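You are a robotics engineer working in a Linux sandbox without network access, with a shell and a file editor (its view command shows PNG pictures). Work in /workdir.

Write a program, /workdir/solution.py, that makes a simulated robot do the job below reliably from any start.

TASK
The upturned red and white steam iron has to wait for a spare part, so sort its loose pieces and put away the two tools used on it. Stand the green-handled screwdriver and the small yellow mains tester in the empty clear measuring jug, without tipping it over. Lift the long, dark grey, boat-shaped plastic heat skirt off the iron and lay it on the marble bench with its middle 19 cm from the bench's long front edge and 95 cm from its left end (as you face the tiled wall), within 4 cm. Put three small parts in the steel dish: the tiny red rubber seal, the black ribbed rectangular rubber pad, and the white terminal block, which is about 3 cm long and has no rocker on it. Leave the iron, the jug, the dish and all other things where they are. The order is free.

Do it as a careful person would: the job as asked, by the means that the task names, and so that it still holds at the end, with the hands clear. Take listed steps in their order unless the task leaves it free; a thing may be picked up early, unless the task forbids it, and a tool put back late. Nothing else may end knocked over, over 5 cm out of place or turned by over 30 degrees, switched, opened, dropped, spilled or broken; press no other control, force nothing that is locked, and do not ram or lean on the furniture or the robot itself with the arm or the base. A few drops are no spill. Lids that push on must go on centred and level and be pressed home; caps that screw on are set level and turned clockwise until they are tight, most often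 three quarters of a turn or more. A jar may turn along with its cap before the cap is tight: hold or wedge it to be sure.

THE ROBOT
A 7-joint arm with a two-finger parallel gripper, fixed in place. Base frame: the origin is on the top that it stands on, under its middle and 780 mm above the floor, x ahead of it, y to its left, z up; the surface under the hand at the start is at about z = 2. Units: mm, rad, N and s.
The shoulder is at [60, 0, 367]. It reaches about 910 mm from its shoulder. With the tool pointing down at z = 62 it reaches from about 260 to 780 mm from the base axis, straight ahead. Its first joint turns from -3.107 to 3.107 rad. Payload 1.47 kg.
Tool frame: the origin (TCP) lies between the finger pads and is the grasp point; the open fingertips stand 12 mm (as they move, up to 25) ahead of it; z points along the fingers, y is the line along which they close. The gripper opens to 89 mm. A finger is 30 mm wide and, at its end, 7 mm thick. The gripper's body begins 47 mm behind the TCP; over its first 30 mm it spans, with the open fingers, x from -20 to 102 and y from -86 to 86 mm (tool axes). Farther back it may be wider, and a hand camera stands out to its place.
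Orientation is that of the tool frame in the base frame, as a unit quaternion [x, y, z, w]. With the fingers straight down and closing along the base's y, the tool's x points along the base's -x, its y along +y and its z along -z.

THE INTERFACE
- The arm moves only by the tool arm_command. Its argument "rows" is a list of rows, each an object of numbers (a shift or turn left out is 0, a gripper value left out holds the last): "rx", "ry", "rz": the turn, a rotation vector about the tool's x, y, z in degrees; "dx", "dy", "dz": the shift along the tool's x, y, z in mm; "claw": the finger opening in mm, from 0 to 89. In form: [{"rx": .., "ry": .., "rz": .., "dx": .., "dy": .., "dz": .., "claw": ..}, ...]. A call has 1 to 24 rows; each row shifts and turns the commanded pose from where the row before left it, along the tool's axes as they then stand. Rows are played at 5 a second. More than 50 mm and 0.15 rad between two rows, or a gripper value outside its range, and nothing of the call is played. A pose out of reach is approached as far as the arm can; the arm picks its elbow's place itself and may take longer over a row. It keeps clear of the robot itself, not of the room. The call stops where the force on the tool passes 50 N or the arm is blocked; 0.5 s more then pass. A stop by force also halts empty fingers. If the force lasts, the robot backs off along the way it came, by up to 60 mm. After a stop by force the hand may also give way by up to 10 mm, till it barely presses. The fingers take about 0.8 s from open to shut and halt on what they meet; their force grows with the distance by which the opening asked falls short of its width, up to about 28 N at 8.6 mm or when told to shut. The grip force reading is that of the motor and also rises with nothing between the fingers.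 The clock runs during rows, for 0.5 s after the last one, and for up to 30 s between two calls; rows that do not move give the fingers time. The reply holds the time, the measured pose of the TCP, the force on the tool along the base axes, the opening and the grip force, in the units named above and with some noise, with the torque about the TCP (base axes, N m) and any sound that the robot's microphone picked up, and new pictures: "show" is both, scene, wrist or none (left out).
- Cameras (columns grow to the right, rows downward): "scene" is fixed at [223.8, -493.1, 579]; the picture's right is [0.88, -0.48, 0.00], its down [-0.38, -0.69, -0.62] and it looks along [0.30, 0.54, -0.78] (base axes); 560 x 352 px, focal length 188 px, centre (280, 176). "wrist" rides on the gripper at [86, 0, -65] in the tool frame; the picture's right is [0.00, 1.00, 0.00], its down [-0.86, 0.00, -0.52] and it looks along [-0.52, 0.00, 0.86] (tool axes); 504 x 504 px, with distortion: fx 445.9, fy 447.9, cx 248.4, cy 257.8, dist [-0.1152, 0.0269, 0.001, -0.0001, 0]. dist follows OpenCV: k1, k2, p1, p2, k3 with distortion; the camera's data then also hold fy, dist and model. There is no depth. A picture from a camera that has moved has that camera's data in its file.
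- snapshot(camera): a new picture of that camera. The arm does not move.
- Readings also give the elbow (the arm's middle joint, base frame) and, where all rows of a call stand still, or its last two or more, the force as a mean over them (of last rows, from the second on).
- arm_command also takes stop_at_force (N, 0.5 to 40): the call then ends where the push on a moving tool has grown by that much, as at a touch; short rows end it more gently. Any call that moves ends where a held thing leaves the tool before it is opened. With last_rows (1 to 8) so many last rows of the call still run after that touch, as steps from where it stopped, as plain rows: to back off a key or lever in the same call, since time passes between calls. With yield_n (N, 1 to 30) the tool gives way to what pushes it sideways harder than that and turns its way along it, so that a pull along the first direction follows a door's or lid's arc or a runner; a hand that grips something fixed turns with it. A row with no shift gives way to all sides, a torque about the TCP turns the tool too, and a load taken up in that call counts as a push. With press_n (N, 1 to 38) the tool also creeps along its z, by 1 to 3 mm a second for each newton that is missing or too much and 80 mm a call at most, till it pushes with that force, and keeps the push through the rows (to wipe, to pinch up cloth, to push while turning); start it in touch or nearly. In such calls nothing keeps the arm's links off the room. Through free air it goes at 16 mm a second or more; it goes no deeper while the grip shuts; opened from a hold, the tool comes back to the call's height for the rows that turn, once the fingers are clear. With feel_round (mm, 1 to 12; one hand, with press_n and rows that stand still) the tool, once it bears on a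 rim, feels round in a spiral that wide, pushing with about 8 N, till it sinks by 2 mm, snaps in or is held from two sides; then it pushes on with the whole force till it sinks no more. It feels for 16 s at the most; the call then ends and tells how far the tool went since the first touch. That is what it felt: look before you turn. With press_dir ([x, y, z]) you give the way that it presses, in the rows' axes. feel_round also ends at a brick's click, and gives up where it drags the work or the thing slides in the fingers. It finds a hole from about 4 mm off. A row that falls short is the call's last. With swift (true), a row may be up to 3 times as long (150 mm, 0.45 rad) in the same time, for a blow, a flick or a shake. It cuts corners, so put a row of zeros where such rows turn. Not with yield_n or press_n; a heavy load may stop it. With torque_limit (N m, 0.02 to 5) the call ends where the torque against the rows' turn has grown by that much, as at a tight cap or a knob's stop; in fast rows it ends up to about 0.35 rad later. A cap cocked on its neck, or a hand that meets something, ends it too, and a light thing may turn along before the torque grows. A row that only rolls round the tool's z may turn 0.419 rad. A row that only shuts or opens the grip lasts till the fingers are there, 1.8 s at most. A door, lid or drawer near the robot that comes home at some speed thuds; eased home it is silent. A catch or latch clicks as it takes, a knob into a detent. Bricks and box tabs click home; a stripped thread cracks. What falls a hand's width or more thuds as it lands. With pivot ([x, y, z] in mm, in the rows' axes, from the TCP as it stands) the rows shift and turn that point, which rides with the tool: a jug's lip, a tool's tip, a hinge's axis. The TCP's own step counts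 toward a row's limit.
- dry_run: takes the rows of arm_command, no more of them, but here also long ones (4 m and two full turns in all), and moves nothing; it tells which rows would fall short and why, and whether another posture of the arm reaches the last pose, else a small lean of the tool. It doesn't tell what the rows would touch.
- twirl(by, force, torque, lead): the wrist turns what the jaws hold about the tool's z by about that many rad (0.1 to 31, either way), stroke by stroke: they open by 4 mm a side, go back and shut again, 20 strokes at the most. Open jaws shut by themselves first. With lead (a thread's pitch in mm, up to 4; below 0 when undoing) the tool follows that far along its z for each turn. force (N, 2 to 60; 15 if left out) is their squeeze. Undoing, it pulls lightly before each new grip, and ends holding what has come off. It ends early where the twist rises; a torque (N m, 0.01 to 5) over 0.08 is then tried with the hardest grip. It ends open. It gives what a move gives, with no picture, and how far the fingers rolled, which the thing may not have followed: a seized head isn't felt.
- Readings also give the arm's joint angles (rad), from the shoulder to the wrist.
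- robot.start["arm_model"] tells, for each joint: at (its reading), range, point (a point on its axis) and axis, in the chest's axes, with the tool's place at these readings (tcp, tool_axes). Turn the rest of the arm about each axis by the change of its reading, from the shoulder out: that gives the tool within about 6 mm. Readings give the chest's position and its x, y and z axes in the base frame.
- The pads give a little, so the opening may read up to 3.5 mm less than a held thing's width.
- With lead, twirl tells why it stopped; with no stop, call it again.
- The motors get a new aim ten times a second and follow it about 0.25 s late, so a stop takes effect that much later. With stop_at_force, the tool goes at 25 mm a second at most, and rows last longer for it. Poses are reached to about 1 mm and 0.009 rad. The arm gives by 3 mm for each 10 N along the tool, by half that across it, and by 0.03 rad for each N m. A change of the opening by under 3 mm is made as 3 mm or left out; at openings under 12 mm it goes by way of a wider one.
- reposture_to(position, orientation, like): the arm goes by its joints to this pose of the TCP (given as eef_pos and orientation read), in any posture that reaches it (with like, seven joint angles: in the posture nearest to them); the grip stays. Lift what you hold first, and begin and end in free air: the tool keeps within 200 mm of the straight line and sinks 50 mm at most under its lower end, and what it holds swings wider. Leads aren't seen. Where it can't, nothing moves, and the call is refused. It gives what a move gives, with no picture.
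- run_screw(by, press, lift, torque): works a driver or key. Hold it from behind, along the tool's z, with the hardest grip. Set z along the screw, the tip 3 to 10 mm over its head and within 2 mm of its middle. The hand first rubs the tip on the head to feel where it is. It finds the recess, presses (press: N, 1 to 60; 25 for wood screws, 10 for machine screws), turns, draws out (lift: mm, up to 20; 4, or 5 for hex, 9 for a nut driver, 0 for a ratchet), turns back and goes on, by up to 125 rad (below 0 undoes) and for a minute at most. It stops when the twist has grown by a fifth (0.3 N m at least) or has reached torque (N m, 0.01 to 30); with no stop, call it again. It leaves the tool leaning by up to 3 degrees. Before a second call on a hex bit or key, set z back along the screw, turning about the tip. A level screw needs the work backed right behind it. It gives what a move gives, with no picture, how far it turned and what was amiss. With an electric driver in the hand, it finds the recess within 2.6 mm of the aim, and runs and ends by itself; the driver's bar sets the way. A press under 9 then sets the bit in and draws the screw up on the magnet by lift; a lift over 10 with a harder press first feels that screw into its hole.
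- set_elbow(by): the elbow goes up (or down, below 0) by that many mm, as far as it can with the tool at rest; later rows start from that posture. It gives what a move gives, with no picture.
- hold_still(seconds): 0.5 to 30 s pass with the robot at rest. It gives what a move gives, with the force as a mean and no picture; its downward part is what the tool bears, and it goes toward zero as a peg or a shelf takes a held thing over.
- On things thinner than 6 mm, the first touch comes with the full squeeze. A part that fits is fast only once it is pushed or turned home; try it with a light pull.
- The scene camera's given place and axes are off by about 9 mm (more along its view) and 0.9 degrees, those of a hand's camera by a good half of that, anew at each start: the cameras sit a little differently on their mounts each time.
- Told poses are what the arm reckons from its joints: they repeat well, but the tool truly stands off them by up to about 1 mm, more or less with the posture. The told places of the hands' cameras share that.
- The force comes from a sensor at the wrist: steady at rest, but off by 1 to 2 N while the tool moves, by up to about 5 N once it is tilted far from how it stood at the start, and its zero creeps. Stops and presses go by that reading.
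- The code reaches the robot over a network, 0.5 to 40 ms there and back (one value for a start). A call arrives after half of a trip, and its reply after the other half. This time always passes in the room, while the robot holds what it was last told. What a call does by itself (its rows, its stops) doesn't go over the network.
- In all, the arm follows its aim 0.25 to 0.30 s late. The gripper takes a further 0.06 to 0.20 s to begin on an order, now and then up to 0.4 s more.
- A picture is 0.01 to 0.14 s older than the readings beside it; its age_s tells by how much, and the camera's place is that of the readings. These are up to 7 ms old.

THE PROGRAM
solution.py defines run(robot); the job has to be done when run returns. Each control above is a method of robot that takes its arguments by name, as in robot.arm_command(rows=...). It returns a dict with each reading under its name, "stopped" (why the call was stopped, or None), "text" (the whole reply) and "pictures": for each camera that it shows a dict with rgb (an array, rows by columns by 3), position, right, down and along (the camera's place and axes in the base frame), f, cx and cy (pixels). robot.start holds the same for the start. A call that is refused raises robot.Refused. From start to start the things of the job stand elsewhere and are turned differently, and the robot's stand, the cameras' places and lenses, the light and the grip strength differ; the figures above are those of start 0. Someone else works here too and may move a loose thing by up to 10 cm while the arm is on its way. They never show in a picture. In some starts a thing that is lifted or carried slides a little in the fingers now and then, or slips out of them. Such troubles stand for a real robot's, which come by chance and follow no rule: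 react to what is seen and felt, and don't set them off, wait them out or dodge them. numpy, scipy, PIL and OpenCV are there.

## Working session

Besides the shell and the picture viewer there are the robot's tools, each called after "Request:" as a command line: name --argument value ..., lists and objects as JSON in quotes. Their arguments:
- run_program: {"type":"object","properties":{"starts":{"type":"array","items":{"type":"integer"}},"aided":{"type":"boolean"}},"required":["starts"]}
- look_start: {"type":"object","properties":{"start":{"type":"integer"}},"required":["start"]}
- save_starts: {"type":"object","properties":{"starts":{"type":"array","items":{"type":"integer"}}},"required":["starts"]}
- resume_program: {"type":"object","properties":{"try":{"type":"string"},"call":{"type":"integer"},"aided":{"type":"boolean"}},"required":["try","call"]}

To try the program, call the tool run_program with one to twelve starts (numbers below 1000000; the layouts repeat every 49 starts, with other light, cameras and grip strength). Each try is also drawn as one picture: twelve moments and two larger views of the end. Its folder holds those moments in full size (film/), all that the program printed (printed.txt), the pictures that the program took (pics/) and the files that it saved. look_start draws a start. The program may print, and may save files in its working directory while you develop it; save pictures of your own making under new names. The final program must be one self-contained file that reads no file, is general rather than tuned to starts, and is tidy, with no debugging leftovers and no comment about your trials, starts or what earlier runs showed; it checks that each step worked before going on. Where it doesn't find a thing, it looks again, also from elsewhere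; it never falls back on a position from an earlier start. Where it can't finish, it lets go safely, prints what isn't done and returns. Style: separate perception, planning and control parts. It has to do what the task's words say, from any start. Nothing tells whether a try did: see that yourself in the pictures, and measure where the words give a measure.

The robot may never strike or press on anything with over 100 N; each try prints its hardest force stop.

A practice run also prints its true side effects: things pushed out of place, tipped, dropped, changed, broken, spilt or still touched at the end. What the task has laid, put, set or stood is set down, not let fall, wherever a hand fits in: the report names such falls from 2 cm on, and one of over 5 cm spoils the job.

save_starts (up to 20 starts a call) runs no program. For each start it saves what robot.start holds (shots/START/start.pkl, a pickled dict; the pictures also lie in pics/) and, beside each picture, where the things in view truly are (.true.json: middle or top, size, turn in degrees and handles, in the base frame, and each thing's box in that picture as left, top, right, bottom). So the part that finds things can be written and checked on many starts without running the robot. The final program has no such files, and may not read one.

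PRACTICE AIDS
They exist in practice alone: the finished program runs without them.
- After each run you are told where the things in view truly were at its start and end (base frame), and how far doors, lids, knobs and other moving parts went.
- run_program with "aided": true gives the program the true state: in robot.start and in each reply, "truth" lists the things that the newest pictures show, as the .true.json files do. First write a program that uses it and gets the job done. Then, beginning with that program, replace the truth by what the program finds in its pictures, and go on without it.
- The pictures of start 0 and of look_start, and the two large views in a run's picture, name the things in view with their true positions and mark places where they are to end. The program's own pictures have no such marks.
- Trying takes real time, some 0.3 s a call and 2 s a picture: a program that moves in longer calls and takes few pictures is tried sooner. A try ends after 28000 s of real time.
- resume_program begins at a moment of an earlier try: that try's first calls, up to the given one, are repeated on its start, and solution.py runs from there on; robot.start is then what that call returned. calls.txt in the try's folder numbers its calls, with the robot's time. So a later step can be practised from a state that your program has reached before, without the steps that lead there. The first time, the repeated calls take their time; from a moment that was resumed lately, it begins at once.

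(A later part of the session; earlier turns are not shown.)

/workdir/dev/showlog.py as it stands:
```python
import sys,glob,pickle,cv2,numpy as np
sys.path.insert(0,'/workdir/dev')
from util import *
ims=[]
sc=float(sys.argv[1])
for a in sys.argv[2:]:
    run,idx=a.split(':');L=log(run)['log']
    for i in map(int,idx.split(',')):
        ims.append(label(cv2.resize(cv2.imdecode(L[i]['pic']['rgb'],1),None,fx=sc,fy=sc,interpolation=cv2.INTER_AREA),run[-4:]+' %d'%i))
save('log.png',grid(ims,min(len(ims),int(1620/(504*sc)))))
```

```bash
cd /workdir/dev; cat parts/30_things.py; cat trace.py
```

```text
# ======================================================================================
# Perception: things known by their colour and silhouette
# ======================================================================================

@dataclass
class Sighting:
    """Where a thing seems to lie; a misfit below 1 is a fair match."""
    pose: Pose
    misfit: float
    size: tuple = None


def colour_strength(view, colour):
    """An image that is high where the colour is, and the levels at which to cut it."""
    red, green, blue = np.moveaxis(view.smooth, 2, 0)
    if colour == "red":
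        return (red - np.maximum(green, blue)) / (red + 25), (0.16, 0.25, 0.34)
    if colour == "yellow":
        return (np.minimum(red, 1.2 * green) - blue) / (np.maximum(red, green) + 25), (0.26, 0.38, 0.5)
    if colour == "green":
        return (green - np.maximum(red, 0.9 * blue)) / (green + 25), (0.1, 0.17, 0.26)
    if colour == "white":
        return np.minimum(np.minimum(red, green), 1.5 * blue), (58, 75, 100, 130, 165, 200)
    return -view.light, (-135, -110, -85, -62)


def warmth_over_mat(view):
    """How much warmer in hue each pixel is than the bluest of the view's dark parts."""
    red, _, blue = np.moveaxis(cv2.GaussianBlur(view.smooth, (0, 0), 1.0), 2, 0)
    hue, dark = (red + 4) / (blue + 4), (view.light < 74) & view.clear
    return hue - (np.percentile(hue[dark], 30) if dark.any() else 0.0)


def warmth_over_surroundings(view):
    """How much warmer in hue each pixel is than what lies round it."""
    red, _, blue = np.moveaxis(view.smooth, 2, 0)
    hue = (red + 4) / (blue + 4)
    return hue - cv2.medianBlur(np.clip(170 * hue, 0, 255).astype(np.uint8), 81) / 170


def blobs(view, colour, least=10):
    """The patches of a colour, as (pixels of the outline, area, whether the whole patch is in view)."""
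    strength, levels = colour_strength(view, colour)
    masks = [((strength > level) & view.clear).astype(np.uint8) for level in levels]
    if colour in ("yellow", "green"):
        masks = [cv2.morphologyEx(mask, cv2.MORPH_CLOSE, np.ones((5, 5), np.uint8)) for mask in masks]
    if colour == "black":       # from the navy mat only its hue tells it apart
        warmth, brush = warmth_over_mat(view), cv2.getStructuringElement(cv2.MORPH_ELLIPSE, (7, 7))
        masks += [cv2.morphologyEx(mask * (warmth > level), cv2.MORPH_OPEN, brush)
                  for mask in masks[1:] for level in (0.11, 0.15, 0.19)]
    if colour == "white":       # and so it is with white on marble or steel
        warmth, brush = warmth_over_surroundings(view), np.ones((3, 3), np.uint8)
        masks += [cv2.morphologyEx(masks[1] * (warmth > level), cv2.MORPH_OPEN, brush) for level in (0.035, 0.06, 0.1)]
    for mask in masks:
        contours, tree = cv2.findContours(mask, cv2.RETR_CCOMP, cv2.CHAIN_APPROX_NONE)
        for contour, (_, _, _, parent) in zip(contours, tree[0] if contours else []):
            area = cv2.contourArea(contour)
            if parent < 0 and area >= least:
                yield contour[:, 0].astype(float), area, bool(view.contains(contour[:, 0]).all())


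COMPASS = np.array([heading(a)[:2] for a in np.arange(0, 360, 10) * DEG])


def fit_silhouette(view, outline, corners, ground):
    """Lay a convex shape on the ground so that it casts the outline; gives a Sighting."""
    middle = (corners.max(0) + corners.min(0)) / 2
    level, eye = ground + middle[2], view.pose.p
    seen = view.on_plane(outline, level)
    centre = (seen.max(0) + seen.min(0)) / 2
    reach = ((seen - centre)[:, :2] @ COMPASS.T).max(0)

    def fit(yaws):
        turned = Rotation.from_rotvec(yaws[:, None] * UP).as_matrix() @ (corners - middle).T
        points = turned.transpose(0, 2, 1) + centre
        cast = eye + (points - eye) * (eye[2] - level) / (eye[2] - points[..., 2:])
        miss = reach - ((cast - centre)[..., :2] @ COMPASS.T).max(1)
        shift, swell = 2 * miss @ COMPASS / len(COMPASS), miss.mean(1)
        rest = (miss - shift @ COMPASS.T).std(1)
        best = rest.argmin()
        return yaws[best], shift[best], swell[best], rest[best]

    yaw = fit(np.arange(0, 360, 5) * DEG)[0]
    yaw, shift, swell, rest = fit(yaw + np.arange(-4, 4.1, 0.5) * DEG)
    grain, span = view.grain(centre), np.ptp(corners[:, 0])
    misfit = np.hypot(rest / (0.5 + 0.35 * grain + 0.012 * span), swell / (1.2 + 1.3 * grain + 0.02 * span))
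    pose = upright([*(centre[:2] + shift), ground], yaw)
    return Sighting(pose.shifted(-pose.R @ at_height(middle, 0)), float(misfit))


def sight_by_silhouette(view, colour, shapes, ground):
    """All patches of the colour that one of the shapes (corner points by size) explains."""
    found = []
    span = max(np.ptp(corners[:, 0]) for corners in shapes.values())
    for outline, area, whole in blobs(view, colour):
        if not whole:
            continue
        hull = cv2.convexHull(outline.astype(np.float32))[:, 0]
        seen = view.on_plane(hull, ground)
        across = spatial.distance.pdist(seen).max()
        if not 0.6 * span < across < 1.5 * span + 12 or area < 0.55 * cv2.contourArea(hull):
            continue
        if view.grain(seen[0]) < 2.2:
            found += [replace(fit_silhouette(view, hull, shape, ground), size=size) for size, shape in shapes.items()]
    return found


def best_per_place(sightings, apart):
    out = []
    for sighting in sorted(sightings, key=lambda s: s.misfit):
        if all(flat_distance(sighting.pose.p, other.pose.p) > apart for other in out):
            out.append(sighting)
    return out


def sight_parts(view, part, ground, size=None):
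    """Where the view may show a small part lying at the ground's height, best first; `size` says on which side."""
    sizes = (size,) if size else (part.size,) + part.toppled
    found = sight_by_silhouette(view, part.colour, {size: part.corners(size) for size in sizes}, ground)
    found = [replace(s, misfit=s.misfit + 0.25 * (s.size != sizes[0])) for s in found]
    return best_per_place([s for s in found if s.misfit < 1], part.size[1])


def shaft_contrast(view, tool, pose):
    """How well a thin shaft stands out where the pose puts it."""
    along = np.linspace(tool.coloured + 6, tool.length - 6, 20)
    lines = np.array([[(x, y, 0) for x in along] for y in np.arange(-13, 13.1, 1.0)])
    points = pose(lines)
    shown = view.shows(points).all(0)
    if shown.sum() < 3:
        return 0.0
    profile = np.sqrt(view.sample(view.light, points))[:, shown]
    sides = (profile[:4].mean(0) + profile[-4:].mean(0)) / 2
    return float(np.median(np.abs(profile[7:-7] - sides).max(0) - np.abs(profile[:4].mean(0) - sides)))


def tip_ahead(views, tool, pose):
    """Of the two ways round that a long tool's handle may lie, the one where its shaft shows."""
    if tool.length < 2 * tool.coloured:
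        return pose
    return max(pose, pose * upright((tool.coloured, 0, 0), np.pi),
               key=lambda p: sum(shaft_contrast(view, tool, p) for view in views))


def sight_tools(view, tool, ground):
    """Where the view may show a tool lying on the ground, best first."""
    found = [replace(s, pose=tip_ahead([view], tool, s.pose.shifted(tool.radius * UP)))
             for s in sight_by_silhouette(view, tool.colour, {None: tool.skin() + tool.radius * UP}, ground)]
    return best_per_place([s for s in found if s.misfit < 1], tool.length)


def fit_tool_in_space(views, outlines, tool, middle):
    """Place a tool round the middle so that it casts the outlines in the views; gives a Sighting."""
    skin, reaches = tool.skin(), [(outline @ COMPASS.T).max(0) for outline in outlines]

    def pose(x):
        along = np.cos(x[4]) * heading(x[3]) + np.sin(x[4]) * UP
        return Pose(middle + x[:3] - along * tool.coloured / 2, frame_from(UP - along[2] * along, along))

    def miss(x):
        points = pose(x)(skin)
        return np.concatenate([((view.project(points) @ COMPASS.T).max(0) - reach) * view.grain(middle)
                               for view, reach in zip(views, reaches)])

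    seeds = [np.array([0, 0, 0, yaw, rise]) * DEG for yaw in range(0, 360, 20) for rise in range(-60, 61, 30)]
    fit = min((optimize.least_squares(miss, seed, x_scale=[1, 1, 1, DEG, DEG], max_nfev=20)
               for seed in sorted(seeds, key=lambda x: np.abs(miss(x)).sum())[:4]), key=lambda fit: fit.cost)
    return Sighting(tip_ahead(views, tool, pose(fit.x)), float(np.sqrt(np.mean(fit.fun ** 2))) / 2)


def sight_tool_in_space(views, tool):
    """Where two views may show a tool at any height and slant, best first."""
    patches = [[(outline, area, view.rays([outline.mean(0)])[0]) for outline, area, whole
                in blobs(view, tool.colour, least=250) if whole] for view in views]
    found = []
    for pair in itertools.product(*patches):
        outlines, areas, rays = zip(*pair)
        middle, miss = meeting_point([view.pose.p for view in views], rays)
        shares = np.multiply(areas, [view.grain(middle) ** 2 for view in views]) / (2 * tool.radius * tool.coloured)
        if miss < 6 and -5 < middle[2] < 200 and 0.2 < min(shares) and max(shares) < 1.3:
            found.append(fit_tool_in_space(views, outlines, tool, middle))
    return best_per_place([s for s in found if s.misfit < 1], tool.length)


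def slide_in_hand(view, tool, pose):
    """How far along its own length a tool between the fingers lies from the pose."""
    strength, levels = colour_strength(view, tool.colour)
    votes, skin = np.where(strength > levels[1], 1, -1), tool.skin(8)
    shifts = itertools.product(range(-80, 81, 4), (-2, 0, 2), (-3, 0, 3))
    return max(shifts, key=lambda shift: votes[view.covered_by([view.project(pose(skin + shift))])].sum())[0]


# ======================================================================================
# Perception: things known by their edges
# ======================================================================================

def edge_field(light, blur):
    """Edge strength and direction as doubled-angle vectors, so that either polarity counts alike."""
    root = cv2.GaussianBlur(np.sqrt(light + 8), (0, 0), blur)
    gy, gx = np.gradient(root)
    usual = 1.6 * cv2.GaussianBlur(gx * gx + gy * gy, (0, 0), 3 * blur + 1) + (0.07 / blur) ** 2
    field_ = np.dstack([gx * gx - gy * gy, 2 * gx * gy]) / usual[..., None]
    return cv2.GaussianBlur(field_, (0, 0), 0.5 + 0.6 * blur)


def doubled_normals(tangents):
    x, y = np.moveaxis(unit(tangents[..., :2] + 1e-9), -1, 0)
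    return np.stack([y * y - x * x, -2 * x * y], -1)


class Outline:
    """The edges of a thing in its own frame, as short pieces that are matched to the pictures' edges."""

    def __init__(self, curves, yaws=(0,), spacing=5.0):
        points, tangents = [], []
        for curve in curves:
            run = np.r_[0, np.cumsum(np.linalg.norm(np.diff(curve, axis=0), axis=1))]
            marks = np.linspace(0, run[-1], max(3, int(run[-1] / spacing)) + 1)
            line = np.column_stack([np.interp(marks, run, column) for column in np.transpose(curve)])
            points.append((line[1:] + line[:-1]) / 2)
            tangents.append(unit(np.diff(line, axis=0)))
        self.points, self.tangents = np.vstack(points), np.vstack(tangents)
        self.yaws = np.array(yaws) * DEG
        self.radius = float(np.linalg.norm(self.points[:, :2], axis=1).max())
        levels = np.round(self.points[:, 2] / 40)
        self.layers = [np.flatnonzero(levels == level) for level in np.unique(levels)]

    def search(self, views, chart, ground, most=4):
        """The best few poses on the chart for the thing standing at the ground's height, with their scores."""
        half = int(self.radius / chart.step) + 2
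        fields = [self._from_above(views, chart, ground + self.points[layer, 2].mean()) for layer in self.layers]
        best, best_yaw = np.full(chart.shape, -1.0), np.zeros(chart.shape)
        for yaw in self.yaws:
            own = chart.frame.R.T @ turn(UP * yaw)
            cells = np.round((self.points @ own.T)[:, :2] / chart.step).astype(int) + half
            normals = doubled_normals(self.tangents @ own.T) / len(cells)
            score = np.zeros(chart.shape, np.float32)
            for (layer, edges), axis in itertools.product(zip(self.layers, fields), (0, 1)):
                kernel = np.zeros((2 * half + 1,) * 2, np.float32)
                np.add.at(kernel, (cells[layer, 1], cells[layer, 0]), normals[layer, axis])
                score += cv2.filter2D(edges[axis], -1, kernel, borderType=cv2.BORDER_CONSTANT)
            best_yaw[score > best] = yaw
            best = np.maximum(best, score)
        rows, cols = np.nonzero(best == ndimage.maximum_filter(best, half // 2 + 1))
        peaks = sorted(zip(rows, cols), key=lambda cell: -best[cell])[:most]
        return [(float(best[cell]), upright(chart.ground[cell] + ground * UP, best_yaw[cell])) for cell in peaks]

    @staticmethod
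    def _from_above(views, chart, z):
        total, count = np.zeros((2,) + chart.shape, np.float32), np.zeros(chart.shape, np.float32)
        for view in views:
            pixels = view.project(chart.at(z))
            shown = ndimage.binary_erosion(view.contains(pixels), iterations=2, border_value=1)
            if shown.any():
                blur = 0.4 * chart.step / view.grain(chart.at(z)[shown].mean(0))
                above = read_at(cv2.GaussianBlur(view.light, (0, 0), blur), pixels)
                total += np.moveaxis(edge_field(above, 0.9), 2, 0) * shown
                count += shown
        return total / np.maximum(count, 1)

    def score(self, pose, views, blur=1.0, need=0.75):
        """The mean edge strength along the outline; what is out of view counts as none below the needed share."""
        points, ahead = pose(self.points), pose(self.points + self.tangents)
        total = shown = 0.0
        for view in views:
            if blur not in view.edge_fields:
                view.edge_fields[blur] = edge_field(view.light, blur)
            pixels = view.project(points)
            inside = view.contains(pixels)
            strength = (read_at(view.edge_fields[blur], pixels) * doubled_normals(view.project(ahead) - pixels)).sum(1)
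            total, shown = total + strength[inside].sum(), shown + inside.sum()
        return float(total / max(shown, need * len(points)))

    def refine(self, pose, views, free="xy", need=0.75):
        """The nearby pose that fits best, and its score. Free are shifts "xyz", tilts "ab" and the turn "c"."""
        steps = np.array([1.0, 1.0, 2.0] + [1.5 / self.radius] * 3) * [axis in free for axis in "xyzabc"]
        index = np.flatnonzero(steps)

        def moved(x):
            change = np.zeros(6)
            change[index] = x * steps[index]
            return Pose(pose.p + change[:3], turn(change[3:]) @ pose.R)

        x, scale = np.zeros(len(index)), np.mean([view.grain(pose.p) for view in views])
        for blur in (3.0, 1.0):
            simplex = x + np.vstack([np.zeros(len(x)), 1.2 * blur * scale * np.eye(len(x))])
            x = optimize.minimize(lambda x: -self.score(moved(x), views, blur, need), x, method="Nelder-Mead",
                                  options={"initial_simplex": simplex, "xatol": 0.15, "fatol": 2e-3}).x
        return self.score(moved(x), views, 1.0, need), moved(x)


def arc(x, y, z, radius, first=0, last=360):
    return np.array([radius * heading(a) + (x, y, z) for a in np.linspace(first, last, 48) * DEG])


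def top_edges(part, size):
    """The outline of the top of the pad or the block as it lies on that side, with its grooves or screws."""
    length, width, height = size
    corners = [(a * length / 2, b * width / 2, height) for a, b in ((1, 1), (-1, 1), (-1, -1), (1, -1), (1, 1))]
    if part is PAD:
        grooves = [[(x, 1 - width / 2, height), (x, width / 2 - 1, height)] for x in (-24, -8, 8, 24)]
        return Outline([corners] + grooves, range(0, 180, 5), 2.5)
    return Outline([corners] + [arc(x, 0, height, 2.1) for x in (-6, 6) if size == part.size], range(0, 180, 8), 1.2)


DISH_EDGES = Outline([arc(0, 0, DISH_HEIGHT, DISH_RIM), arc(0, 0, DISH_FLOOR_HEIGHT, DISH_FLOOR)])
JUG_BODY_EDGES = Outline([arc(0, 0, JUG_HEIGHT, JUG_RIM), arc(0, 0, 3, JUG_FLOOR)])
JUG_EDGES = Outline([arc(0, 0, JUG_HEIGHT, JUG_RIM, -135, 135), arc(0, 0, 3, JUG_FLOOR),
                     [JUG_RIM * heading(135 * DEG) + JUG_HEIGHT * UP, (-JUG_SPOUT + 3, 9, JUG_HEIGHT),
                      (-JUG_SPOUT, 0, JUG_HEIGHT), (-JUG_SPOUT + 3, -9, JUG_HEIGHT),
                      JUG_RIM * heading(-135 * DEG) + JUG_HEIGHT * UP]]
                    + [[(JUG_RIM + 2, y, 134), (JUG_HANDLE - 8, y, 132)] for y in (-10, 10)])
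SKIRT_EDGES = Outline([np.vstack([SKIRT_OUTLINE, SKIRT_OUTLINE[:1]])] + [arc(*r) for r in SKIRT_RINGS],
                      range(0, 360, 4))
TOP_EDGES = {size: top_edges(part, size) for part in (PAD, BLOCK) for size in (part.size,) + part.toppled}




# ---------------------------------------------------------------- development trace
import pickle, time, traceback, sys
_LOG=[];_CTX=[];_T={};_R=[None]
_NAMES={SEAL:'red steam seal',BLOCK:'terminal block',PAD:'black ribbed rubber pad',DISH:'steel parts dish',SKIRT:'iron heat skirt',JUG:'measuring jug',TESTER:'yellow mains tester',SCREWDRIVER:'green screwdriver'}
def _f(v): return '('+' '.join('%.0f'%x for x in v)+')'
import builtins
_OUT=open('trace.txt','w')
def _say(*a): builtins.print('%5.0f'%_R[0].reading['t'],*a,file=_OUT,flush=True)
_SB=[]
def print(*a):
    if sys.exc_info()[0] and not issubclass(sys.exc_info()[0],Setback): _say(traceback.format_exc())
    _say('>>',*a);_SB.append('%.0f %s'%(_R[0].reading['t'],' '.join(map(str,a))[:90]))
    if _R[0].reading['t']>1100: raise KeyboardInterrupt('too long')
def _picture(self,camera='wrist'):
    r=self.robot.snapshot(camera=camera);p=r['pictures'][camera]
    for t in r.get('truth') or []: _T[t['name']]=t
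    q=dict(p);q['rgb']=cv2.imencode('.jpg',p['rgb'],[cv2.IMWRITE_JPEG_QUALITY,98,cv2.IMWRITE_JPEG_SAMPLING_FACTOR,cv2.IMWRITE_JPEG_SAMPLING_FACTOR_444])[1]
    _LOG.append(dict(pic=q,opening=self.opening,truth={t['name']:t for t in r.get('truth') or []},ctx=list(_CTX),t=self.reading['t'],q=self.q,hand=(self.pose.p,self.pose.R),mount=_J[0].lookout.mount.error.copy(),held=_J[0].mover.hold and _J[0].mover.hold.thing.name))
    return p
Arm.picture=_picture
def _err(thing,s):
    if s is None: return 'None'
    c=s.pose([thing.length/2,0,0]) if thing in TOOLS else s.pose([14,0,0]) if thing is JUG else s.pose.p
    t=_T.get(_NAMES[thing]);e=''
    if t: e=' ERR %s'%_f(c[:2]-t['centre'][:2])
    return '%s %.0f° m%.2f%s%s'%(_f(c),bearing(s.pose.R[:,0])/DEG,s.misfit,'' if s.size in (None,getattr(thing,'size',None)) else ' '+str(s.size),e)
def _wrap(cls,name,show=None,ctx=False):
    f=getattr(cls,name)
    def g(self,*a,**k):
        if ctx: _CTX.append((name,)+tuple(x.name for x in a[:1] if hasattr(x,'name')))
        t=time.process_time()
        try: r=f(self,*a,**k)
        finally:
            if ctx: _CTX.pop()
        if show:
            m=show(self,r,*a,**k)
            if m: _say(m,'[%.0fs]'%(time.process_time()-t) if time.process_time()-t>4 else '')
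        return r
    setattr(cls,name,g)
def _way(w): return 'p%s z%s x%s c%.1f q%s'%(_f(w.pose.p),_f(w.pose.R[:,2]*100),_f(w.pose.R[:,0]*100),w.cost,_f(w.q/DEG))
_wrap(Scene,'sight',lambda s,r,th,v,near:'sight %s #%d x%d: %s'%(th.colour if hasattr(th,'colour') else th.name,len(_LOG)-1,len(v),_err(th,r)))
_wrap(Scene,'follow_up',lambda s,r,th,v:'  follow #%d: %s'%(len(_LOG)-1,_err(th,r)))
_wrap(Scene,'gather_leads',lambda s,r,th,v:'leads %s: %s'%(th.name,' | '.join(_err(th,l) for l in s.leads[th])))
_wrap(Scene,'part_in_dish',lambda s,r,th,v:'  in dish #%d %s: %s'%(len(_LOG)-1,th.colour,r and '%s m%.2f'%(_f(s.stowed[th].pose.p),s.stowed[th].misfit)))
_wrap(Scene,'tool_in_jug',lambda s,r,th,v:'  in jug #%d %s: %s %s'%(len(_LOG)-1,th.colour,r and 'tilt %.0f'%(np.arccos(-s.stowed[th].pose.R[2,0])/DEG),{k:_T[_NAMES[th]][k] for k in('centre','tilt')} if _NAMES[th] in _T else ''))
_wrap(Scene,'skirt_error',lambda s,r:'  skirt error %.0f'%r)
_wrap(Mover,'feel_down',lambda s,r,w,*a:'  down %s short %.1f'%(_way(w) if w.q is not None else '',r))
_wrap(Handler,'_grasps',lambda s,r,th,*a:'  grasps %d %s'%(len(r),a))
_wrap(Handler,'_slide_out',lambda s,r,th:'  slid %s'%r)
_wrap(Handler,'pick_up',lambda s,r,th:'  holds w %.1f'%s.arm.opening,True)
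_wrap(Handler,'set_down',None,True)
_wrap(Lookout,'survey',lambda s,r:'survey done, mat %s edge %s %.1f mount %s'%(_f(s.scene.bench.mat_corner),_f(s.scene.bench.edge.p),bearing(s.scene.bench.edge.R[:,0])/DEG,s.mount.error.round(1)),True)
_wrap(Lookout,'measure_left_end',lambda s,r:'corner %s goal %s'%(_f(s.scene.bench.corner.p),_f(s.scene.bench.corner([950,190,0]))),True)
_wrap(Lookout,'inspect',None,True);_wrap(Lookout,'put_away',None,True)
_wrap(Lookout,'look',lambda s,r,w:None if r else '  !! no view')
_play=Arm._play
def _pl(self,poses,**k):
    import sys
    if sys._getframe(1).f_code.co_name=='swing': _say('  !! refused; glide from',_f(self.q/DEG),'to',_f(poses[-1].p))
    return _play(self,poses,**k)
Arm._play=_pl
_wrap(Mover,'_follow',lambda s,r,route:None if r else '  !! off posture %s want %s'%(_f(s.arm.q/DEG),_f(route[-1]/DEG)))
_note=Arm._note
def _nt(self,r):
    st=_note(self,r)
    if st and 'as was asked' not in st: _say('  !! stop',st[:90],_f(self.pose.p),'f',self.reading['force'])
    return st
Arm._note=_nt
_J=[None]
def run(robot):
    j=_J[0]=Job(robot);_R[0]=j.mover.arm
    for t in robot.start.get('truth') or []: _T[t['name']]=t
    try: j.run()
    except BaseException: _say(traceback.format_exc());_SB.append(traceback.format_exc()[-300:])
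    builtins.print(' | '.join(_SB[:6]+['...%d'%len(_SB)]+_SB[-2:] if len(_SB)>8 else _SB),'cpu %.0f'%time.process_time())
    _say('cpu %.0f'%time.process_time(),'mount',j.lookout.mount.error.round(1))
    pickle.dump(dict(log=_LOG,start={k:v for k,v in robot.start.items() if k!='pictures'}),open('log.pkl','wb'))
_sih=slide_in_hand
def slide_in_hand(v,tool,pose):
    r=_sih(v,tool,pose);t=_T.get(_NAMES[tool])
    _say('  slide #%d %s'%(len(_LOG)-1,tool.colour),r,'true',t and '%.0f'%((np.array(t['centre'])-pose([tool.length/2,0,0]))@pose.R[:,0]))
    return r
_sts=sight_tool_in_space
def sight_tool_in_space(views,tool):
    r=_sts(views,tool);t=_T.get(_NAMES[tool])
    _say('  space',tool.colour,*['%s tilt %.0f m%.2f ends %s raised %s'%(_f(s.pose([tool.length/2,0,0])),np.arccos(s.pose.R[2,0])/DEG,s.misfit,_f(s.pose([(0,0,0),(tool.coloured,0,0)])[:,2]),is_raised(tool,s.pose)) for s in r],'true',t and (t['centre'],t['tilt']))
    return r
```

```bash
cd /workdir/dev; export OMP_NUM_THREADS=1; python3 showlog.py 0.8 046_start1020:21; cat ../runs/046_start1020/trace.txt | tail -60
```

```text
  300 leads steel dish: (381 -57 2) 0° m0.06 ERR (-1 -1) 
  300 leads measuring jug: (581 -316 2) 0° m0.39 ERR (2 15) 
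  300 leads heat skirt: (646 174 150) 100° m0.45 ERR (-2 -1) 
  300 leads black rubber pad:  
  300 leads white terminal block: (569 -622 0) 134° m0.81 ERR (203 -552) 
  300 leads red rubber seal:  
  300 leads yellow mains tester:  
  300 leads green screwdriver: (636 -375 16) 43° m0.98 ERR (43 19) 
  300 survey done, mat (28 257) edge (-84 -84 0) -45.1 mount [ 1.4  1.  -0.4  0.3  0.   0.3] [5s]
  309 sight steel dish #10 x1: (381 -56 2) 0° m-0.08 ERR (-1 0) 
  314 sight measuring jug #12 x2: (578 -328 2) -42° m0.39 ERR (-1 3) 
  319   space yellow (599 -305 69) tilt 165 m0.58 ends (133 30) raised True true ([599.0, -305.0, 70.0], 166)
  319 sight yellow #14 x2: None 
  325 sight measuring jug #16 x2: (578 -329 2) -43° m0.40 ERR (-1 2) 
  325   in jug #16 yellow: tilt 14 {'centre': [599.0, -305.0, 70.0], 'tilt': 166} 
  330   space green (591 -393 104) tilt 33 m0.19 ends (8 97) raised True true ([593.0, -394.0, 105.0], 33)
  330 sight green #18 x2: (591 -393 104) 62° m0.19 ERR (-2 1) 
  330   grasps 8 (0, 4.0, 0.3) [5s]
  340   follow #19: (591 -393 104) 62° m0.19 ERR (-2 1) 
  345   down p(560 -437 55) z(70 50 -51) x(26 48 83) c9.4 q(-63 67 -2 64 62 78 -145) short -2.4 
  347   slide #20 green -4 true 1
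  348   holds w 31.7 [6s]
  350 sight measuring jug #21 x1: (556 -311 2) 146° m0.37 ERR (-23 20) 
  367   down p(533 -290 187) z(62 77 -11) x(13 -24 -96) c2.4 q(-58 34 0 95 73 100 34) short 0.9 
  380 sight measuring jug #24 x2: (578 -329 2) -44° m0.49 ERR (-1 2) 
  380   in jug #24 green: tilt 26 {'centre': [565.0, -307.0, 107.0], 'tilt': 149} 
  386 sight measuring jug #26 x2: (578 -329 2) -44° m0.50 ERR (-1 2) 
  386   in jug #26 green: tilt 26 {'centre': [565.0, -307.0, 107.0], 'tilt': 149} 
  386   in jug #26 yellow: tilt 14 {'centre': [599.0, -305.0, 70.0], 'tilt': 166} 
  386 >> All is put away.
  386 cpu 18 mount [ 1.6  0.1 -0.5 -0.5 -0.3  0.1]
```

View /workdir/view/log.png

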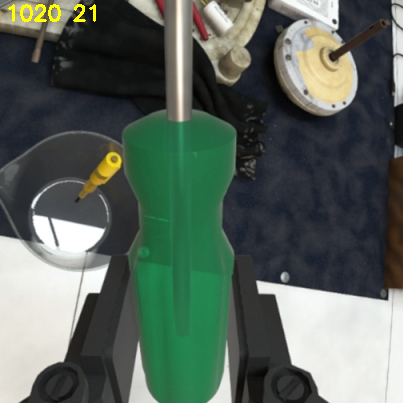

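```bash
cd /workdir/dev; cat parts/50_plan.py
```

```text
# ======================================================================================
# Planning: views, grasps, set-downs and the routes between them
# ======================================================================================

UPRIGHT_REACH = 710.0    # how far from the shoulder the hand gets to the bench with its fingers straight down
TIP_CLEARANCE = -0.3     # the closed fingertips just brush the ground, for the deepest grip on flat things


@dataclass
class Reach:
    """A straight move of the hand from `hover` to `pose`, and the posture at its start."""
    cost: float
    pose: Pose
    hover: Pose
    opening: float
    width: float = 0.0
    load: list = field(default_factory=list)
    away: Pose = None
    q: np.ndarray = None


def pinch_pose(centre, closing, tilt, ground, height, width, opening, roll=0.0):
    """The hand with its lowest fingertip corner at the ground and `centre` between the pads.

    A positive tilt points the fingers toward the camera's side, which raises the camera.
    """
    forward = np.cross(closing, -UP)
    R = frame_from(np.sin(tilt) * forward - np.cos(tilt) * UP, forward)
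    sign, slant = (1.0 if tilt >= 0 else -1.0), max(abs(tilt), 1e-4)
    over = height - TIP_CLEARANCE
    far = min(over / np.tan(slant), FINGER_WIDTH / np.cos(slant) - over * np.tan(slant))
    corner = at_height(centre, ground + TIP_CLEARANCE) - sign * forward * (far - over * np.tan(slant)) / 2
    pose = Pose(corner - R @ [-sign * FINGER_WIDTH / 2, 0, fingertip_reach(width)], R)
    rolled = turn(forward * roll)
    pose = Pose(centre + rolled @ (pose.p - centre), rolled @ R)
    bottom = lowest(placed(pose, finger_boxes(width) + finger_boxes(opening)))
    return pose.shifted(rolled @ UP * (ground + TIP_CLEARANCE - bottom) / np.cos(roll))


def backed_off(pose, distance):
    return pose.shifted(-distance * pose.R[:, 2])


def grasp(cost, hand, opening, width, lift=55.0):
    return Reach(cost, hand, backed_off(hand, 80), opening, width, away=hand.shifted(lift * UP))


def part_grasps(pose, size):
    """Ways to pinch a small part that lies at the pose, each with how little it is liked."""
    length, width, height = size
    yaw, ground = bearing(pose.R[:, 0]), pose.p[2]
    # Cost, closing direction, the span between the fingers, and the part's extent across them.
    if length == width:
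        lines = [(0.0, yaw + a * DEG, length, 0.0) for a in range(0, 180, 15)]
    else:
        lines = [(0.0, yaw + np.pi / 2, width, length), (0.6 if length < 50 else 3.0, yaw, length, width)]
        lines += [(1.5, yaw + np.pi / 2 + a * DEG, width + 7, length) for a in (-14, 14)]
    rolls = (0, -4, 4, -8, 8) if length > 50 else (0, -6, 6)
    tilts = range(-48, 49, 8) if height > 9 else range(-32, 33, 8)
    out = []
    for (cost, angle, span, extent), flip, tilt, roll, (tight, spare), slide in itertools.product(
            lines, (0, np.pi), tilts, rolls, ((0.0, 22), (1.0, 12), (2.5, 7)), (0, -0.55, 0.55, -1, 1)):
        if span * abs(np.sin(roll * DEG)) > 0.45 * height or (slide and extent < 50 and abs(tilt) > height):
            continue
        opening = min(WIDE_OPEN, span + spare)
        centre = pose.p + height / 2 * UP + slide * min(10 + extent / 5, 22) * heading(angle + np.pi / 2)
        hand = pinch_pose(centre, heading(angle + flip), tilt * DEG, ground, 0.85 * height, span, opening, roll * DEG)
        out.append(grasp(cost + tight + (tilt / 24) ** 2 + abs(roll) / 4 + 1.5 * abs(slide), hand, opening,
                         width if span == width + 7 else span))
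    return out


def part_drags(pose, size, obstacles):
    """Ways to slide a cramped part into the open under the shut fingertips; it follows at about half their speed."""
    top, around = pose.p + size[2] * UP, obstacles.near(pose.p, 140)
    around = spatial.cKDTree(np.vstack([around[around[:, 2] < 50], top + 999])[:, :2])
    out = []
    for azimuth, beyond in itertools.product(np.arange(0, 360, 10) * DEG, (15, 11, 7, 3, 0)):
        way, stroke = heading(azimuth), min(2 * beyond + size[1], 36)
        midway, end, farther = around.query([(top + ahead * way)[:2] for ahead in (0.3 * stroke, 0.6 * stroke, 45)])[0]
        cramped = max(0.0, 42 - midway, 45 - end) / 3 + max(0.0, 50 - farther) / 6
        for side in (1, -1):
            hand = Pose(top + (FINGER_WIDTH / 2 - beyond) * way + fingertip_reach(0) * UP, frame_from(-UP, side * way))
            out.append(Reach(cramped + (15 - beyond) / 8, hand, backed_off(hand, 60), 0.0,
                             away=hand.shifted(stroke * way)))
    return out


def part_pulls(pose, size, shoulder):
    """Ways to draw a part that lies too far out toward the arm, under the edge of the shut and slanted fingertips."""
    inward = unit(at_height(shoulder - pose.p, 0))
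    out = []
    for x, y, tilt in itertools.product(np.linspace(-1, 1, 9), np.linspace(-1, 1, 5), np.array([36, 44, 52]) * DEG):
        spot = pose([x * (size[0] / 2 - 5), y * (size[1] / 2 - 5), size[2]])
        R = frame_from(-np.sin(tilt) * inward - np.cos(tilt) * UP, -inward)
        hand = Pose(spot - R @ [-FINGER_WIDTH / 2, 0, fingertip_reach(0)], R)
        cost = ((spot - pose.p) @ inward + abs(np.cross(spot - pose.p, inward)[2])) / 6
        out.append(Reach(cost, hand, hand.shifted(50 * UP + 25 * inward), 0.0, away=hand.shifted(55 * inward)))
    return out


def tool_grasps(tool, pose, for_jug=True):
    """Ways to take a lying tool by its handle; for the jug the fingers have to be slanted toward its tip."""
    width = 2 * tool.radius
    leans = tool.leans if for_jug else (0, 15, -15, 30, -30, 45, -45)
    places = ((0, tool.grip_at), (3, 1.5 * tool.grip_at)) if for_jug else ((0, 42), (0.5, 62), (1, 22))
    rolls = [(2.4 * rank, roll) for rank, most in enumerate(tool.rolls) for roll in {most, -most}]
    out = []
    for (rank, lean), (off, place), (skew, roll), side, (tight, spare) in itertools.product(
            enumerate(leans), places, rolls, (1, -1), ((0, 22), (1, 12))):
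        hand = pose * pinch_pose(np.array([place, 0, 0]), np.array([0, -side, 0]), side * (lean or 0.1) * DEG,
                                 -tool.radius, tool.radius, width, width + spare, roll * DEG)
        out.append(grasp(0.4 * rank + off + skew + tight, hand, width + spare, width))
    return out


# Where the skirt's walls are tall enough to pinch: how little that is liked, which side, and how far along.
SKIRT_PINCHES = ((0, -1, -12.0), (0.6, -1, -33.0), (1.2, -1, 9.0), (2.5, -1, -56.0), (3.5, -1, 32.0),
                 (5, 1, -52.0), (5.5, 1, -66.0))


def skirt_grasps(pose):
    """Ways to pinch one of the skirt's side walls, best near the balance point."""
    out = []
    for (cost, side, x), flip, tilt, roll in itertools.product(
            SKIRT_PINCHES, (1, -1), (0, -8, 8, -20, 20, -32, 32), (0, -4, 4, -9, 9)):
        if side > 0 and (abs(tilt) > 8 or roll):        # the lower wall holds only in a square grip
            continue
        wall = SKIRT_OUTLINE[side * SKIRT_OUTLINE[:, 1] > 20][::side]
        before, here, after = np.interp([x - 12, x, x + 12], wall[:, 0], wall[:, 1])
        normal = unit([-(after - before) / 24, 1, 0])
        centre = np.array([x, here - 4.5 * side, SKIRT_FLOOR + 6.3])
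        hand = pose * pinch_pose(centre, flip * normal, tilt * DEG, SKIRT_FLOOR + 1.3, 10, 6, 28, roll * DEG)
        out.append(grasp(cost + abs(tilt) / 6 + abs(roll) / 3, hand, 28.0, 5.0, lift=40.0))
    return out


def snag_risk(way, snags):
    """How much of the places where the fingertips met something before the fingers would pass through again."""
    risk = 0.0
    for points in snags:
        x, y, z = np.abs(way.pose.inverse()(points)).T
        risk += np.mean((x < FINGER_WIDTH / 2 + 2) & (np.abs(y - way.opening / 2 - 6) < 8) & (z < 60))
    return risk


def blind_risk(way, blind_spots):
    """How often the camera has failed to show a thing from about where it would hover."""
    return sum(np.linalg.norm(way.hover(HAND_CAMERA.p) - spot) < 70 for spot in blind_spots)


def correction(thing, planned, seen):
    """The small move that takes a thing from where it was thought to lie to where it is seen."""
    if thing in PARTS:
        spin = 0.0 if thing is SEAL else wrap(bearing(seen.R[:, 0]) - bearing(planned.R[:, 0]), np.pi)
        seen = Pose(seen.p, turn(UP * spin) @ planned.R)
    return seen * planned.inverse()


def dish_set_downs(part, held, width, dish, taken, size=None):
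    """Ways to set a held part on the dish's floor, off the `taken` points and with room left for the rest."""
    load, opening = placed(held, part.boxes(size)), min(WIDE_OPEN, width + 9)
    corners, half = box_points(part.boxes(size), 40), np.array(size or part.size)[:2] / 2
    spots = dish.p + np.vstack([ring(r, DISH_FLOOR_HEIGHT + 1, 10) for r in (12, 22, 30, 38)])
    room = DISH_FLOOR + 2 - np.hypot(*(spots - dish.p).T[:2])
    if len(taken):
        room = np.minimum(room, spatial.cKDTree(taken[:, :2]).query(spots[:, :2])[0])
    out = []
    for spot, yaw in itertools.product(spots[room >= min(half[1], room.max())], np.arange(0, 360, 30) * DEG):
        goal = upright(spot, yaw)
        if np.hypot(*(goal(corners) - dish.p).T[:2]).max() > DISH_FLOOR - 4:
            continue
        hand = goal * held.inverse()
        crowd = max(0.0, 7 - gap_to_points(placed(hand, finger_boxes(opening) + load), taken)) ** 2 / 10
        apart = np.linalg.norm(np.maximum(np.abs(goal.inverse()(spots)[:, :2]) - half, 0), axis=1)
        cramped = max(0.0, 32 - np.minimum(room, apart).max()) / 5 * (part is not PARTS[-1])
        out.append(Reach(crowd + cramped, hand, hand.shifted(UP * (DISH_HEIGHT - DISH_FLOOR_HEIGHT + 18)),
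                         opening, width, load))
    return out


# How a tool may stand in the jug: how little that is liked, its tip's place along and across the way it leans,
# and how far out its top is. Let go close to the wall, a tool stays as steep as it was stood.
STANCES = {SCREWDRIVER: ((0, -2, 0, 39), (0.3, -20, 0, 39), (0.5, -8, 20, 38), (0.5, -8, -20, 38)),
           TESTER: ((0, 14, 0, 45.5), (0.6, 8, 0, 44), (1.6, 12, 0, 40), (3, -2, 0, 28), (4, -12, 0, 8))}


def jug_set_downs(tool, held, jug, taken):
    """Ways to stand a held tool tip down on the jug's floor, leaning toward the wall that will carry it."""
    load = placed(held, tool.boxes())
    tall = tool.length > JUG_HEIGHT
    out = []
    for (cost, foot, aside, top), azimuth in itertools.product(STANCES[tool], np.arange(0, 360, 30) * DEG):
        way = heading(azimuth)
        tip = jug.p + foot * way + aside * np.cross(UP, way) + 4 * UP
        up = unit(jug.p + top * way + (4 + min(JUG_HEIGHT, tool.length)) * UP - tip)
        sweeps = (JUG_HEIGHT * up, JUG_HEIGHT * UP, -JUG_FLOOR * way)
        handle = gap_to_segment(tip + (tool.length - tool.coloured) * up, tip + tool.length * up, taken) - tool.radius
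        crowd = max(0.0, 14 - min(gap_to_segment(tip, tip + sweep, taken) for sweep in sweeps)) / 4
        crowd += max(0.0, 12 - handle) / 2
        toward_handle = max(0.0, way @ jug.R[:, 0]) if tall else 0.0
        for spin in np.arange(0, 360, 20) * DEG:
            hand = tool.standing(tip, up, heading(spin)) * held.inverse()
            off_lean = 1 - way @ unit(at_height(hand.R[:, 2], 0) + 1e-6)
            if hand.R[2, 2] < 0.1:
                out.append(Reach(cost + crowd + 0.5 * off_lean + 0.3 * toward_handle, hand,
                                 hand.shifted(UP * (JUG_HEIGHT + 20)), 2 * tool.radius + 11, 2 * tool.radius, load,
                                 hand.shifted(-45 * hand.R[:, 2] + 25 * UP)))
    return out


def tool_lay_downs(tool, held, bench, obstacles, shoulder):
    """Ways to lay a held tool on a bare stretch of the bench, with room for the hand behind its handle."""
    load, width = placed(held, tool.boxes()), 2 * tool.radius
    around = spatial.cKDTree(np.vstack([obstacles.points[obstacles.points[:, 2] < 220], BASE_PLATE])[:, :2])
    needed = np.linspace((-110, 0, 0), (tool.length, 0, 0), 14)
    out = []
    for x, y, swing in itertools.product(range(100, 800, 50), range(70, 450, 40), (0, -40, 40, -80, 80)):
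        spot = bench.edge([x, y, 0])
        goal = upright(at_height(spot, bench.ground(spot) + tool.radius), bearing(spot - shoulder) + swing * DEG)
        room = around.query(goal(needed)[:, :2])[0].min()
        if room > 30 and bench.edge.inverse()(goal(needed[-1]))[1] > 70:
            hand = goal * held.inverse()
            cost = max(0.0, 80 - room) / 10 + abs(flat_distance(spot, shoulder) - 480) / 100 + abs(swing) / 80
            out.append(Reach(cost, hand, hand.shifted(70 * UP), width + 14, width, load))
    return out


def skirt_set_downs(held, corner):
    """Ways to lay the held skirt along the bench with its middle on the asked place."""
    load = placed(held, SKIRT.boxes())
    out = []
    for back, flip, skew in itertools.product((4, 12, 22), (0, np.pi), (0, -6, 6)):
        goal = corner * upright((SKIRT_FROM_LEFT, SKIRT_FROM_FRONT - back, 0.5), flip + skew * DEG)
        hand = goal * held.inverse()
        reach_in = corner.inverse()(goal(SKIRT_OUTLINE))[:, 1].max() - SKIRT_FROM_FRONT
        out.append(Reach(back / 10 + max(0.0, reach_in - 60) / 4, hand, hand.shifted(60 * UP), 22.0, 5.0, load))
    return out


def camera_way(cost, eye, target, right):
    hand = Pose(eye, frame_from(target - eye, right)) * HAND_CAMERA.inverse()
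    return Reach(cost, hand, hand, WIDE_OPEN)


def close_views(target, distance, shoulder, sway, squint=0):
    """Ways to look at the target from above, swayed to one side by that many degrees.

    With a squint, also in degrees, the target lies beside the picture's middle, clear of what the hand holds.
    """
    outward = unit(at_height(target - shoulder, 0))
    leans = ((0, 6), (0.3, 15), (0.5, -6), (1.2, 24), (1.5, -16), (2.5, 33), (4, 42))
    out = []
    for (cost, lean), roll in itertools.product(leans, range(-180, 180, 30)):
        along = unit(np.tan(lean * DEG) * outward + np.tan(sway * DEG) * np.cross(UP, outward) - UP)
        right = heading(bearing(outward) + (roll - 90) * DEG)
        aim = target + distance * np.tan(squint * DEG) * right
        out.append(camera_way(cost + abs(roll) / 180, target - distance * along, aim, right))
    return out


# Bearing, radius, lean and roll of the survey's views. Those that may be near the wall come last,
# and the changing roll and lean let the camera's mount be worked out.
SURVEY_STOPS = ((20, 560, 2, 0), (-5, 560, 2, 15), (-30, 560, 2, -15), (-55, 560, 2, 0), (-80, 560, 2, 0),
                (-55, 510, -16, 35), (-20, 510, -16, -35), (15, 510, -16, 35), (50, 510, -16, -35),
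                (66, 560, 2, 0), (42, 560, 2, 20))


def wide_view(shoulder, azimuth, radius, lean, roll):
    """The hand camera high over the bench, at that bearing and radius from the shoulder."""
    eye = at_height(shoulder + radius * heading(azimuth * DEG), 580)
    along = np.tan(lean * DEG) * heading(azimuth * DEG) - UP
    return camera_way(0.0, eye, eye + along, heading((azimuth + roll - 90) * DEG))


def corner_views(edge, shoulder, distance, swing):
    """Ways to look from in front of the bench at its front edge, that far to the left of the robot."""
    target = edge([-distance, 50, 0])
    out = []
    for extra, radius, roll in itertools.product((0, 12, 24, 36), (430, 380), (0, -25, 25, -50, 50)):
        eye = at_height(shoulder + radius * heading(bearing(edge.R[:, 0]) - (swing - extra) * DEG), 560)
        right = heading(bearing(target - eye) + (roll - 90) * DEG)
        out.append(camera_way(extra / 12 + abs(roll) / 40, eye, target, right))
    return out


class Planner:
    """Picks among ways of reaching something, and finds a clear route there."""

    def __init__(self, kinematics):
        self.kinematics = kinematics

    @staticmethod
    def travel(a, b):
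        return float(np.abs(a - b) @ [0.5, 0.3, 0.3, 0.3, 0.35, 0.25, 0.2])

    def choose(self, ways, obstacles, q_now, need=3.0, wish=12.0, most=3):
        """The best few ways that the arm can follow with at least the needed clearance."""
        ways = sorted((w for w in ways if self.kinematics.may_reach(w.pose)), key=lambda w: w.cost)
        good = []
        while ways and not (len(good) >= most and ways[0].cost > good[0].cost - 0.8):
            batch = []
            while ways and len(batch) < 40:
                way = ways.pop(0)
                gap = self.hand_gap(way, obstacles, need, wish)
                if gap >= need:
                    batch.append(replace(way, cost=way.cost + 3 * (1 - gap / wish) ** 2))
            good = sorted(good + self._with_postures(batch, obstacles, q_now), key=lambda w: w.cost)
        return good[:most]

    @staticmethod
    def hand_gap(way, obstacles, need, wish=12.0):
        steps = int(np.linalg.norm(way.hover.p - way.pose.p) / 18) + 1
        gap = wish
        for share in np.linspace(0, 1, steps):
            gap = min(gap, obstacles.hand_gap(way.pose.toward(way.hover, share), way.opening, way.load, wish))
            if gap < need:
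                return gap
        for share in (0.4, 1.0) if way.away is not None else ():
            gap = min(gap, obstacles.hand_gap(way.pose.toward(way.away, share), way.opening, (), wish))
        return gap

    def _with_postures(self, ways, obstacles, q_now):
        kinematics = self.kinematics
        pairs = [(way, q) for way, found in zip(ways, kinematics.postures([w.pose for w in ways])) for q in found]
        if not pairs:
            return []
        hovering, arrived = kinematics.descend([way.hover for way, _ in pairs], [q for _, q in pairs])
        out = []
        for (way, q), above, good in zip(pairs, hovering, arrived):
            if good and np.abs(above - q).max() < 1.0 and min(
                    obstacles.arm_gap(kinematics, q), obstacles.arm_gap(kinematics, above)) > 5:
                strain = max(kinematics.strain(q), kinematics.strain(above))
                out.append(replace(way, q=above, cost=way.cost + strain + 0.5 * self.travel(q_now, above)))
        return out

    def route(self, start, goal, obstacles, opening, load, margin):
        """Postures from start to goal between which the arm may go by its joints, or None."""
        def gap(q):
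            pose = self.kinematics.pose(q)
            floor = lowest(placed(pose, finger_boxes(opening) + list(load)))
            hand, arm = obstacles.hand_gap(pose, opening, load, margin), obstacles.arm_gap(self.kinematics, q)
            return pose.p, min(hand, arm + 8, floor)

        def roomy(q):
            """Clear by the margin, or by less only on the way out of or into a tight end."""
            p, room = gap(q)
            return room >= min([margin] + [own - 2 + 0.1 * np.linalg.norm(p - end) for end, own in ends])

        def clear(a, b):
            if (id(a), id(b)) not in verdicts:
                shares = np.linspace(0, 1, int(np.abs(a - b).max() / 0.05) + 2)
                verdicts[id(a), id(b)] = all(roomy(a + (b - a) * s) for s in sorted(shares, key=lambda s: abs(s - 0.5)))
            return verdicts[id(a), id(b)]

        ends, verdicts = [gap(start), gap(goal)], {}
        firsts, lasts = [start] + self._raised(start), [goal] + self._raised(goal)
        for i, j in sorted(itertools.product(range(len(firsts)), range(len(lasts))), key=lambda ij: (max(ij), sum(ij))):
            stops = [start] + [firsts[i]] * (i > 0) + [lasts[j]] * (j > 0) + [goal]
            if all(clear(a, b) for a, b in zip(stops, stops[1:])):
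                return stops
        return None

    def _raised(self, q):
        """The posture with the hand ever higher, and at last drawn in over the arm's own middle reach."""
        pose = self.kinematics.pose(q)
        outward = unit(at_height(pose.p - self.kinematics.shoulder, 0))
        middle = np.sign(480 - flat_distance(pose.p, self.kinematics.shoulder)) * outward
        poses = [pose.shifted(rise * (UP + 0.2 * middle)) for rise in (35, 80, 140, 220)]
        raised, arrived = self.kinematics.descend(poses, q)
        high = np.array([q[0] + q[2], -0.1, 0, 1.7, 0, 1.3, np.clip(q[6] + q[4], self.kinematics.low[6],
                                                                      self.kinematics.high[6])])
        return list(raised[arrived]) + [high]
```

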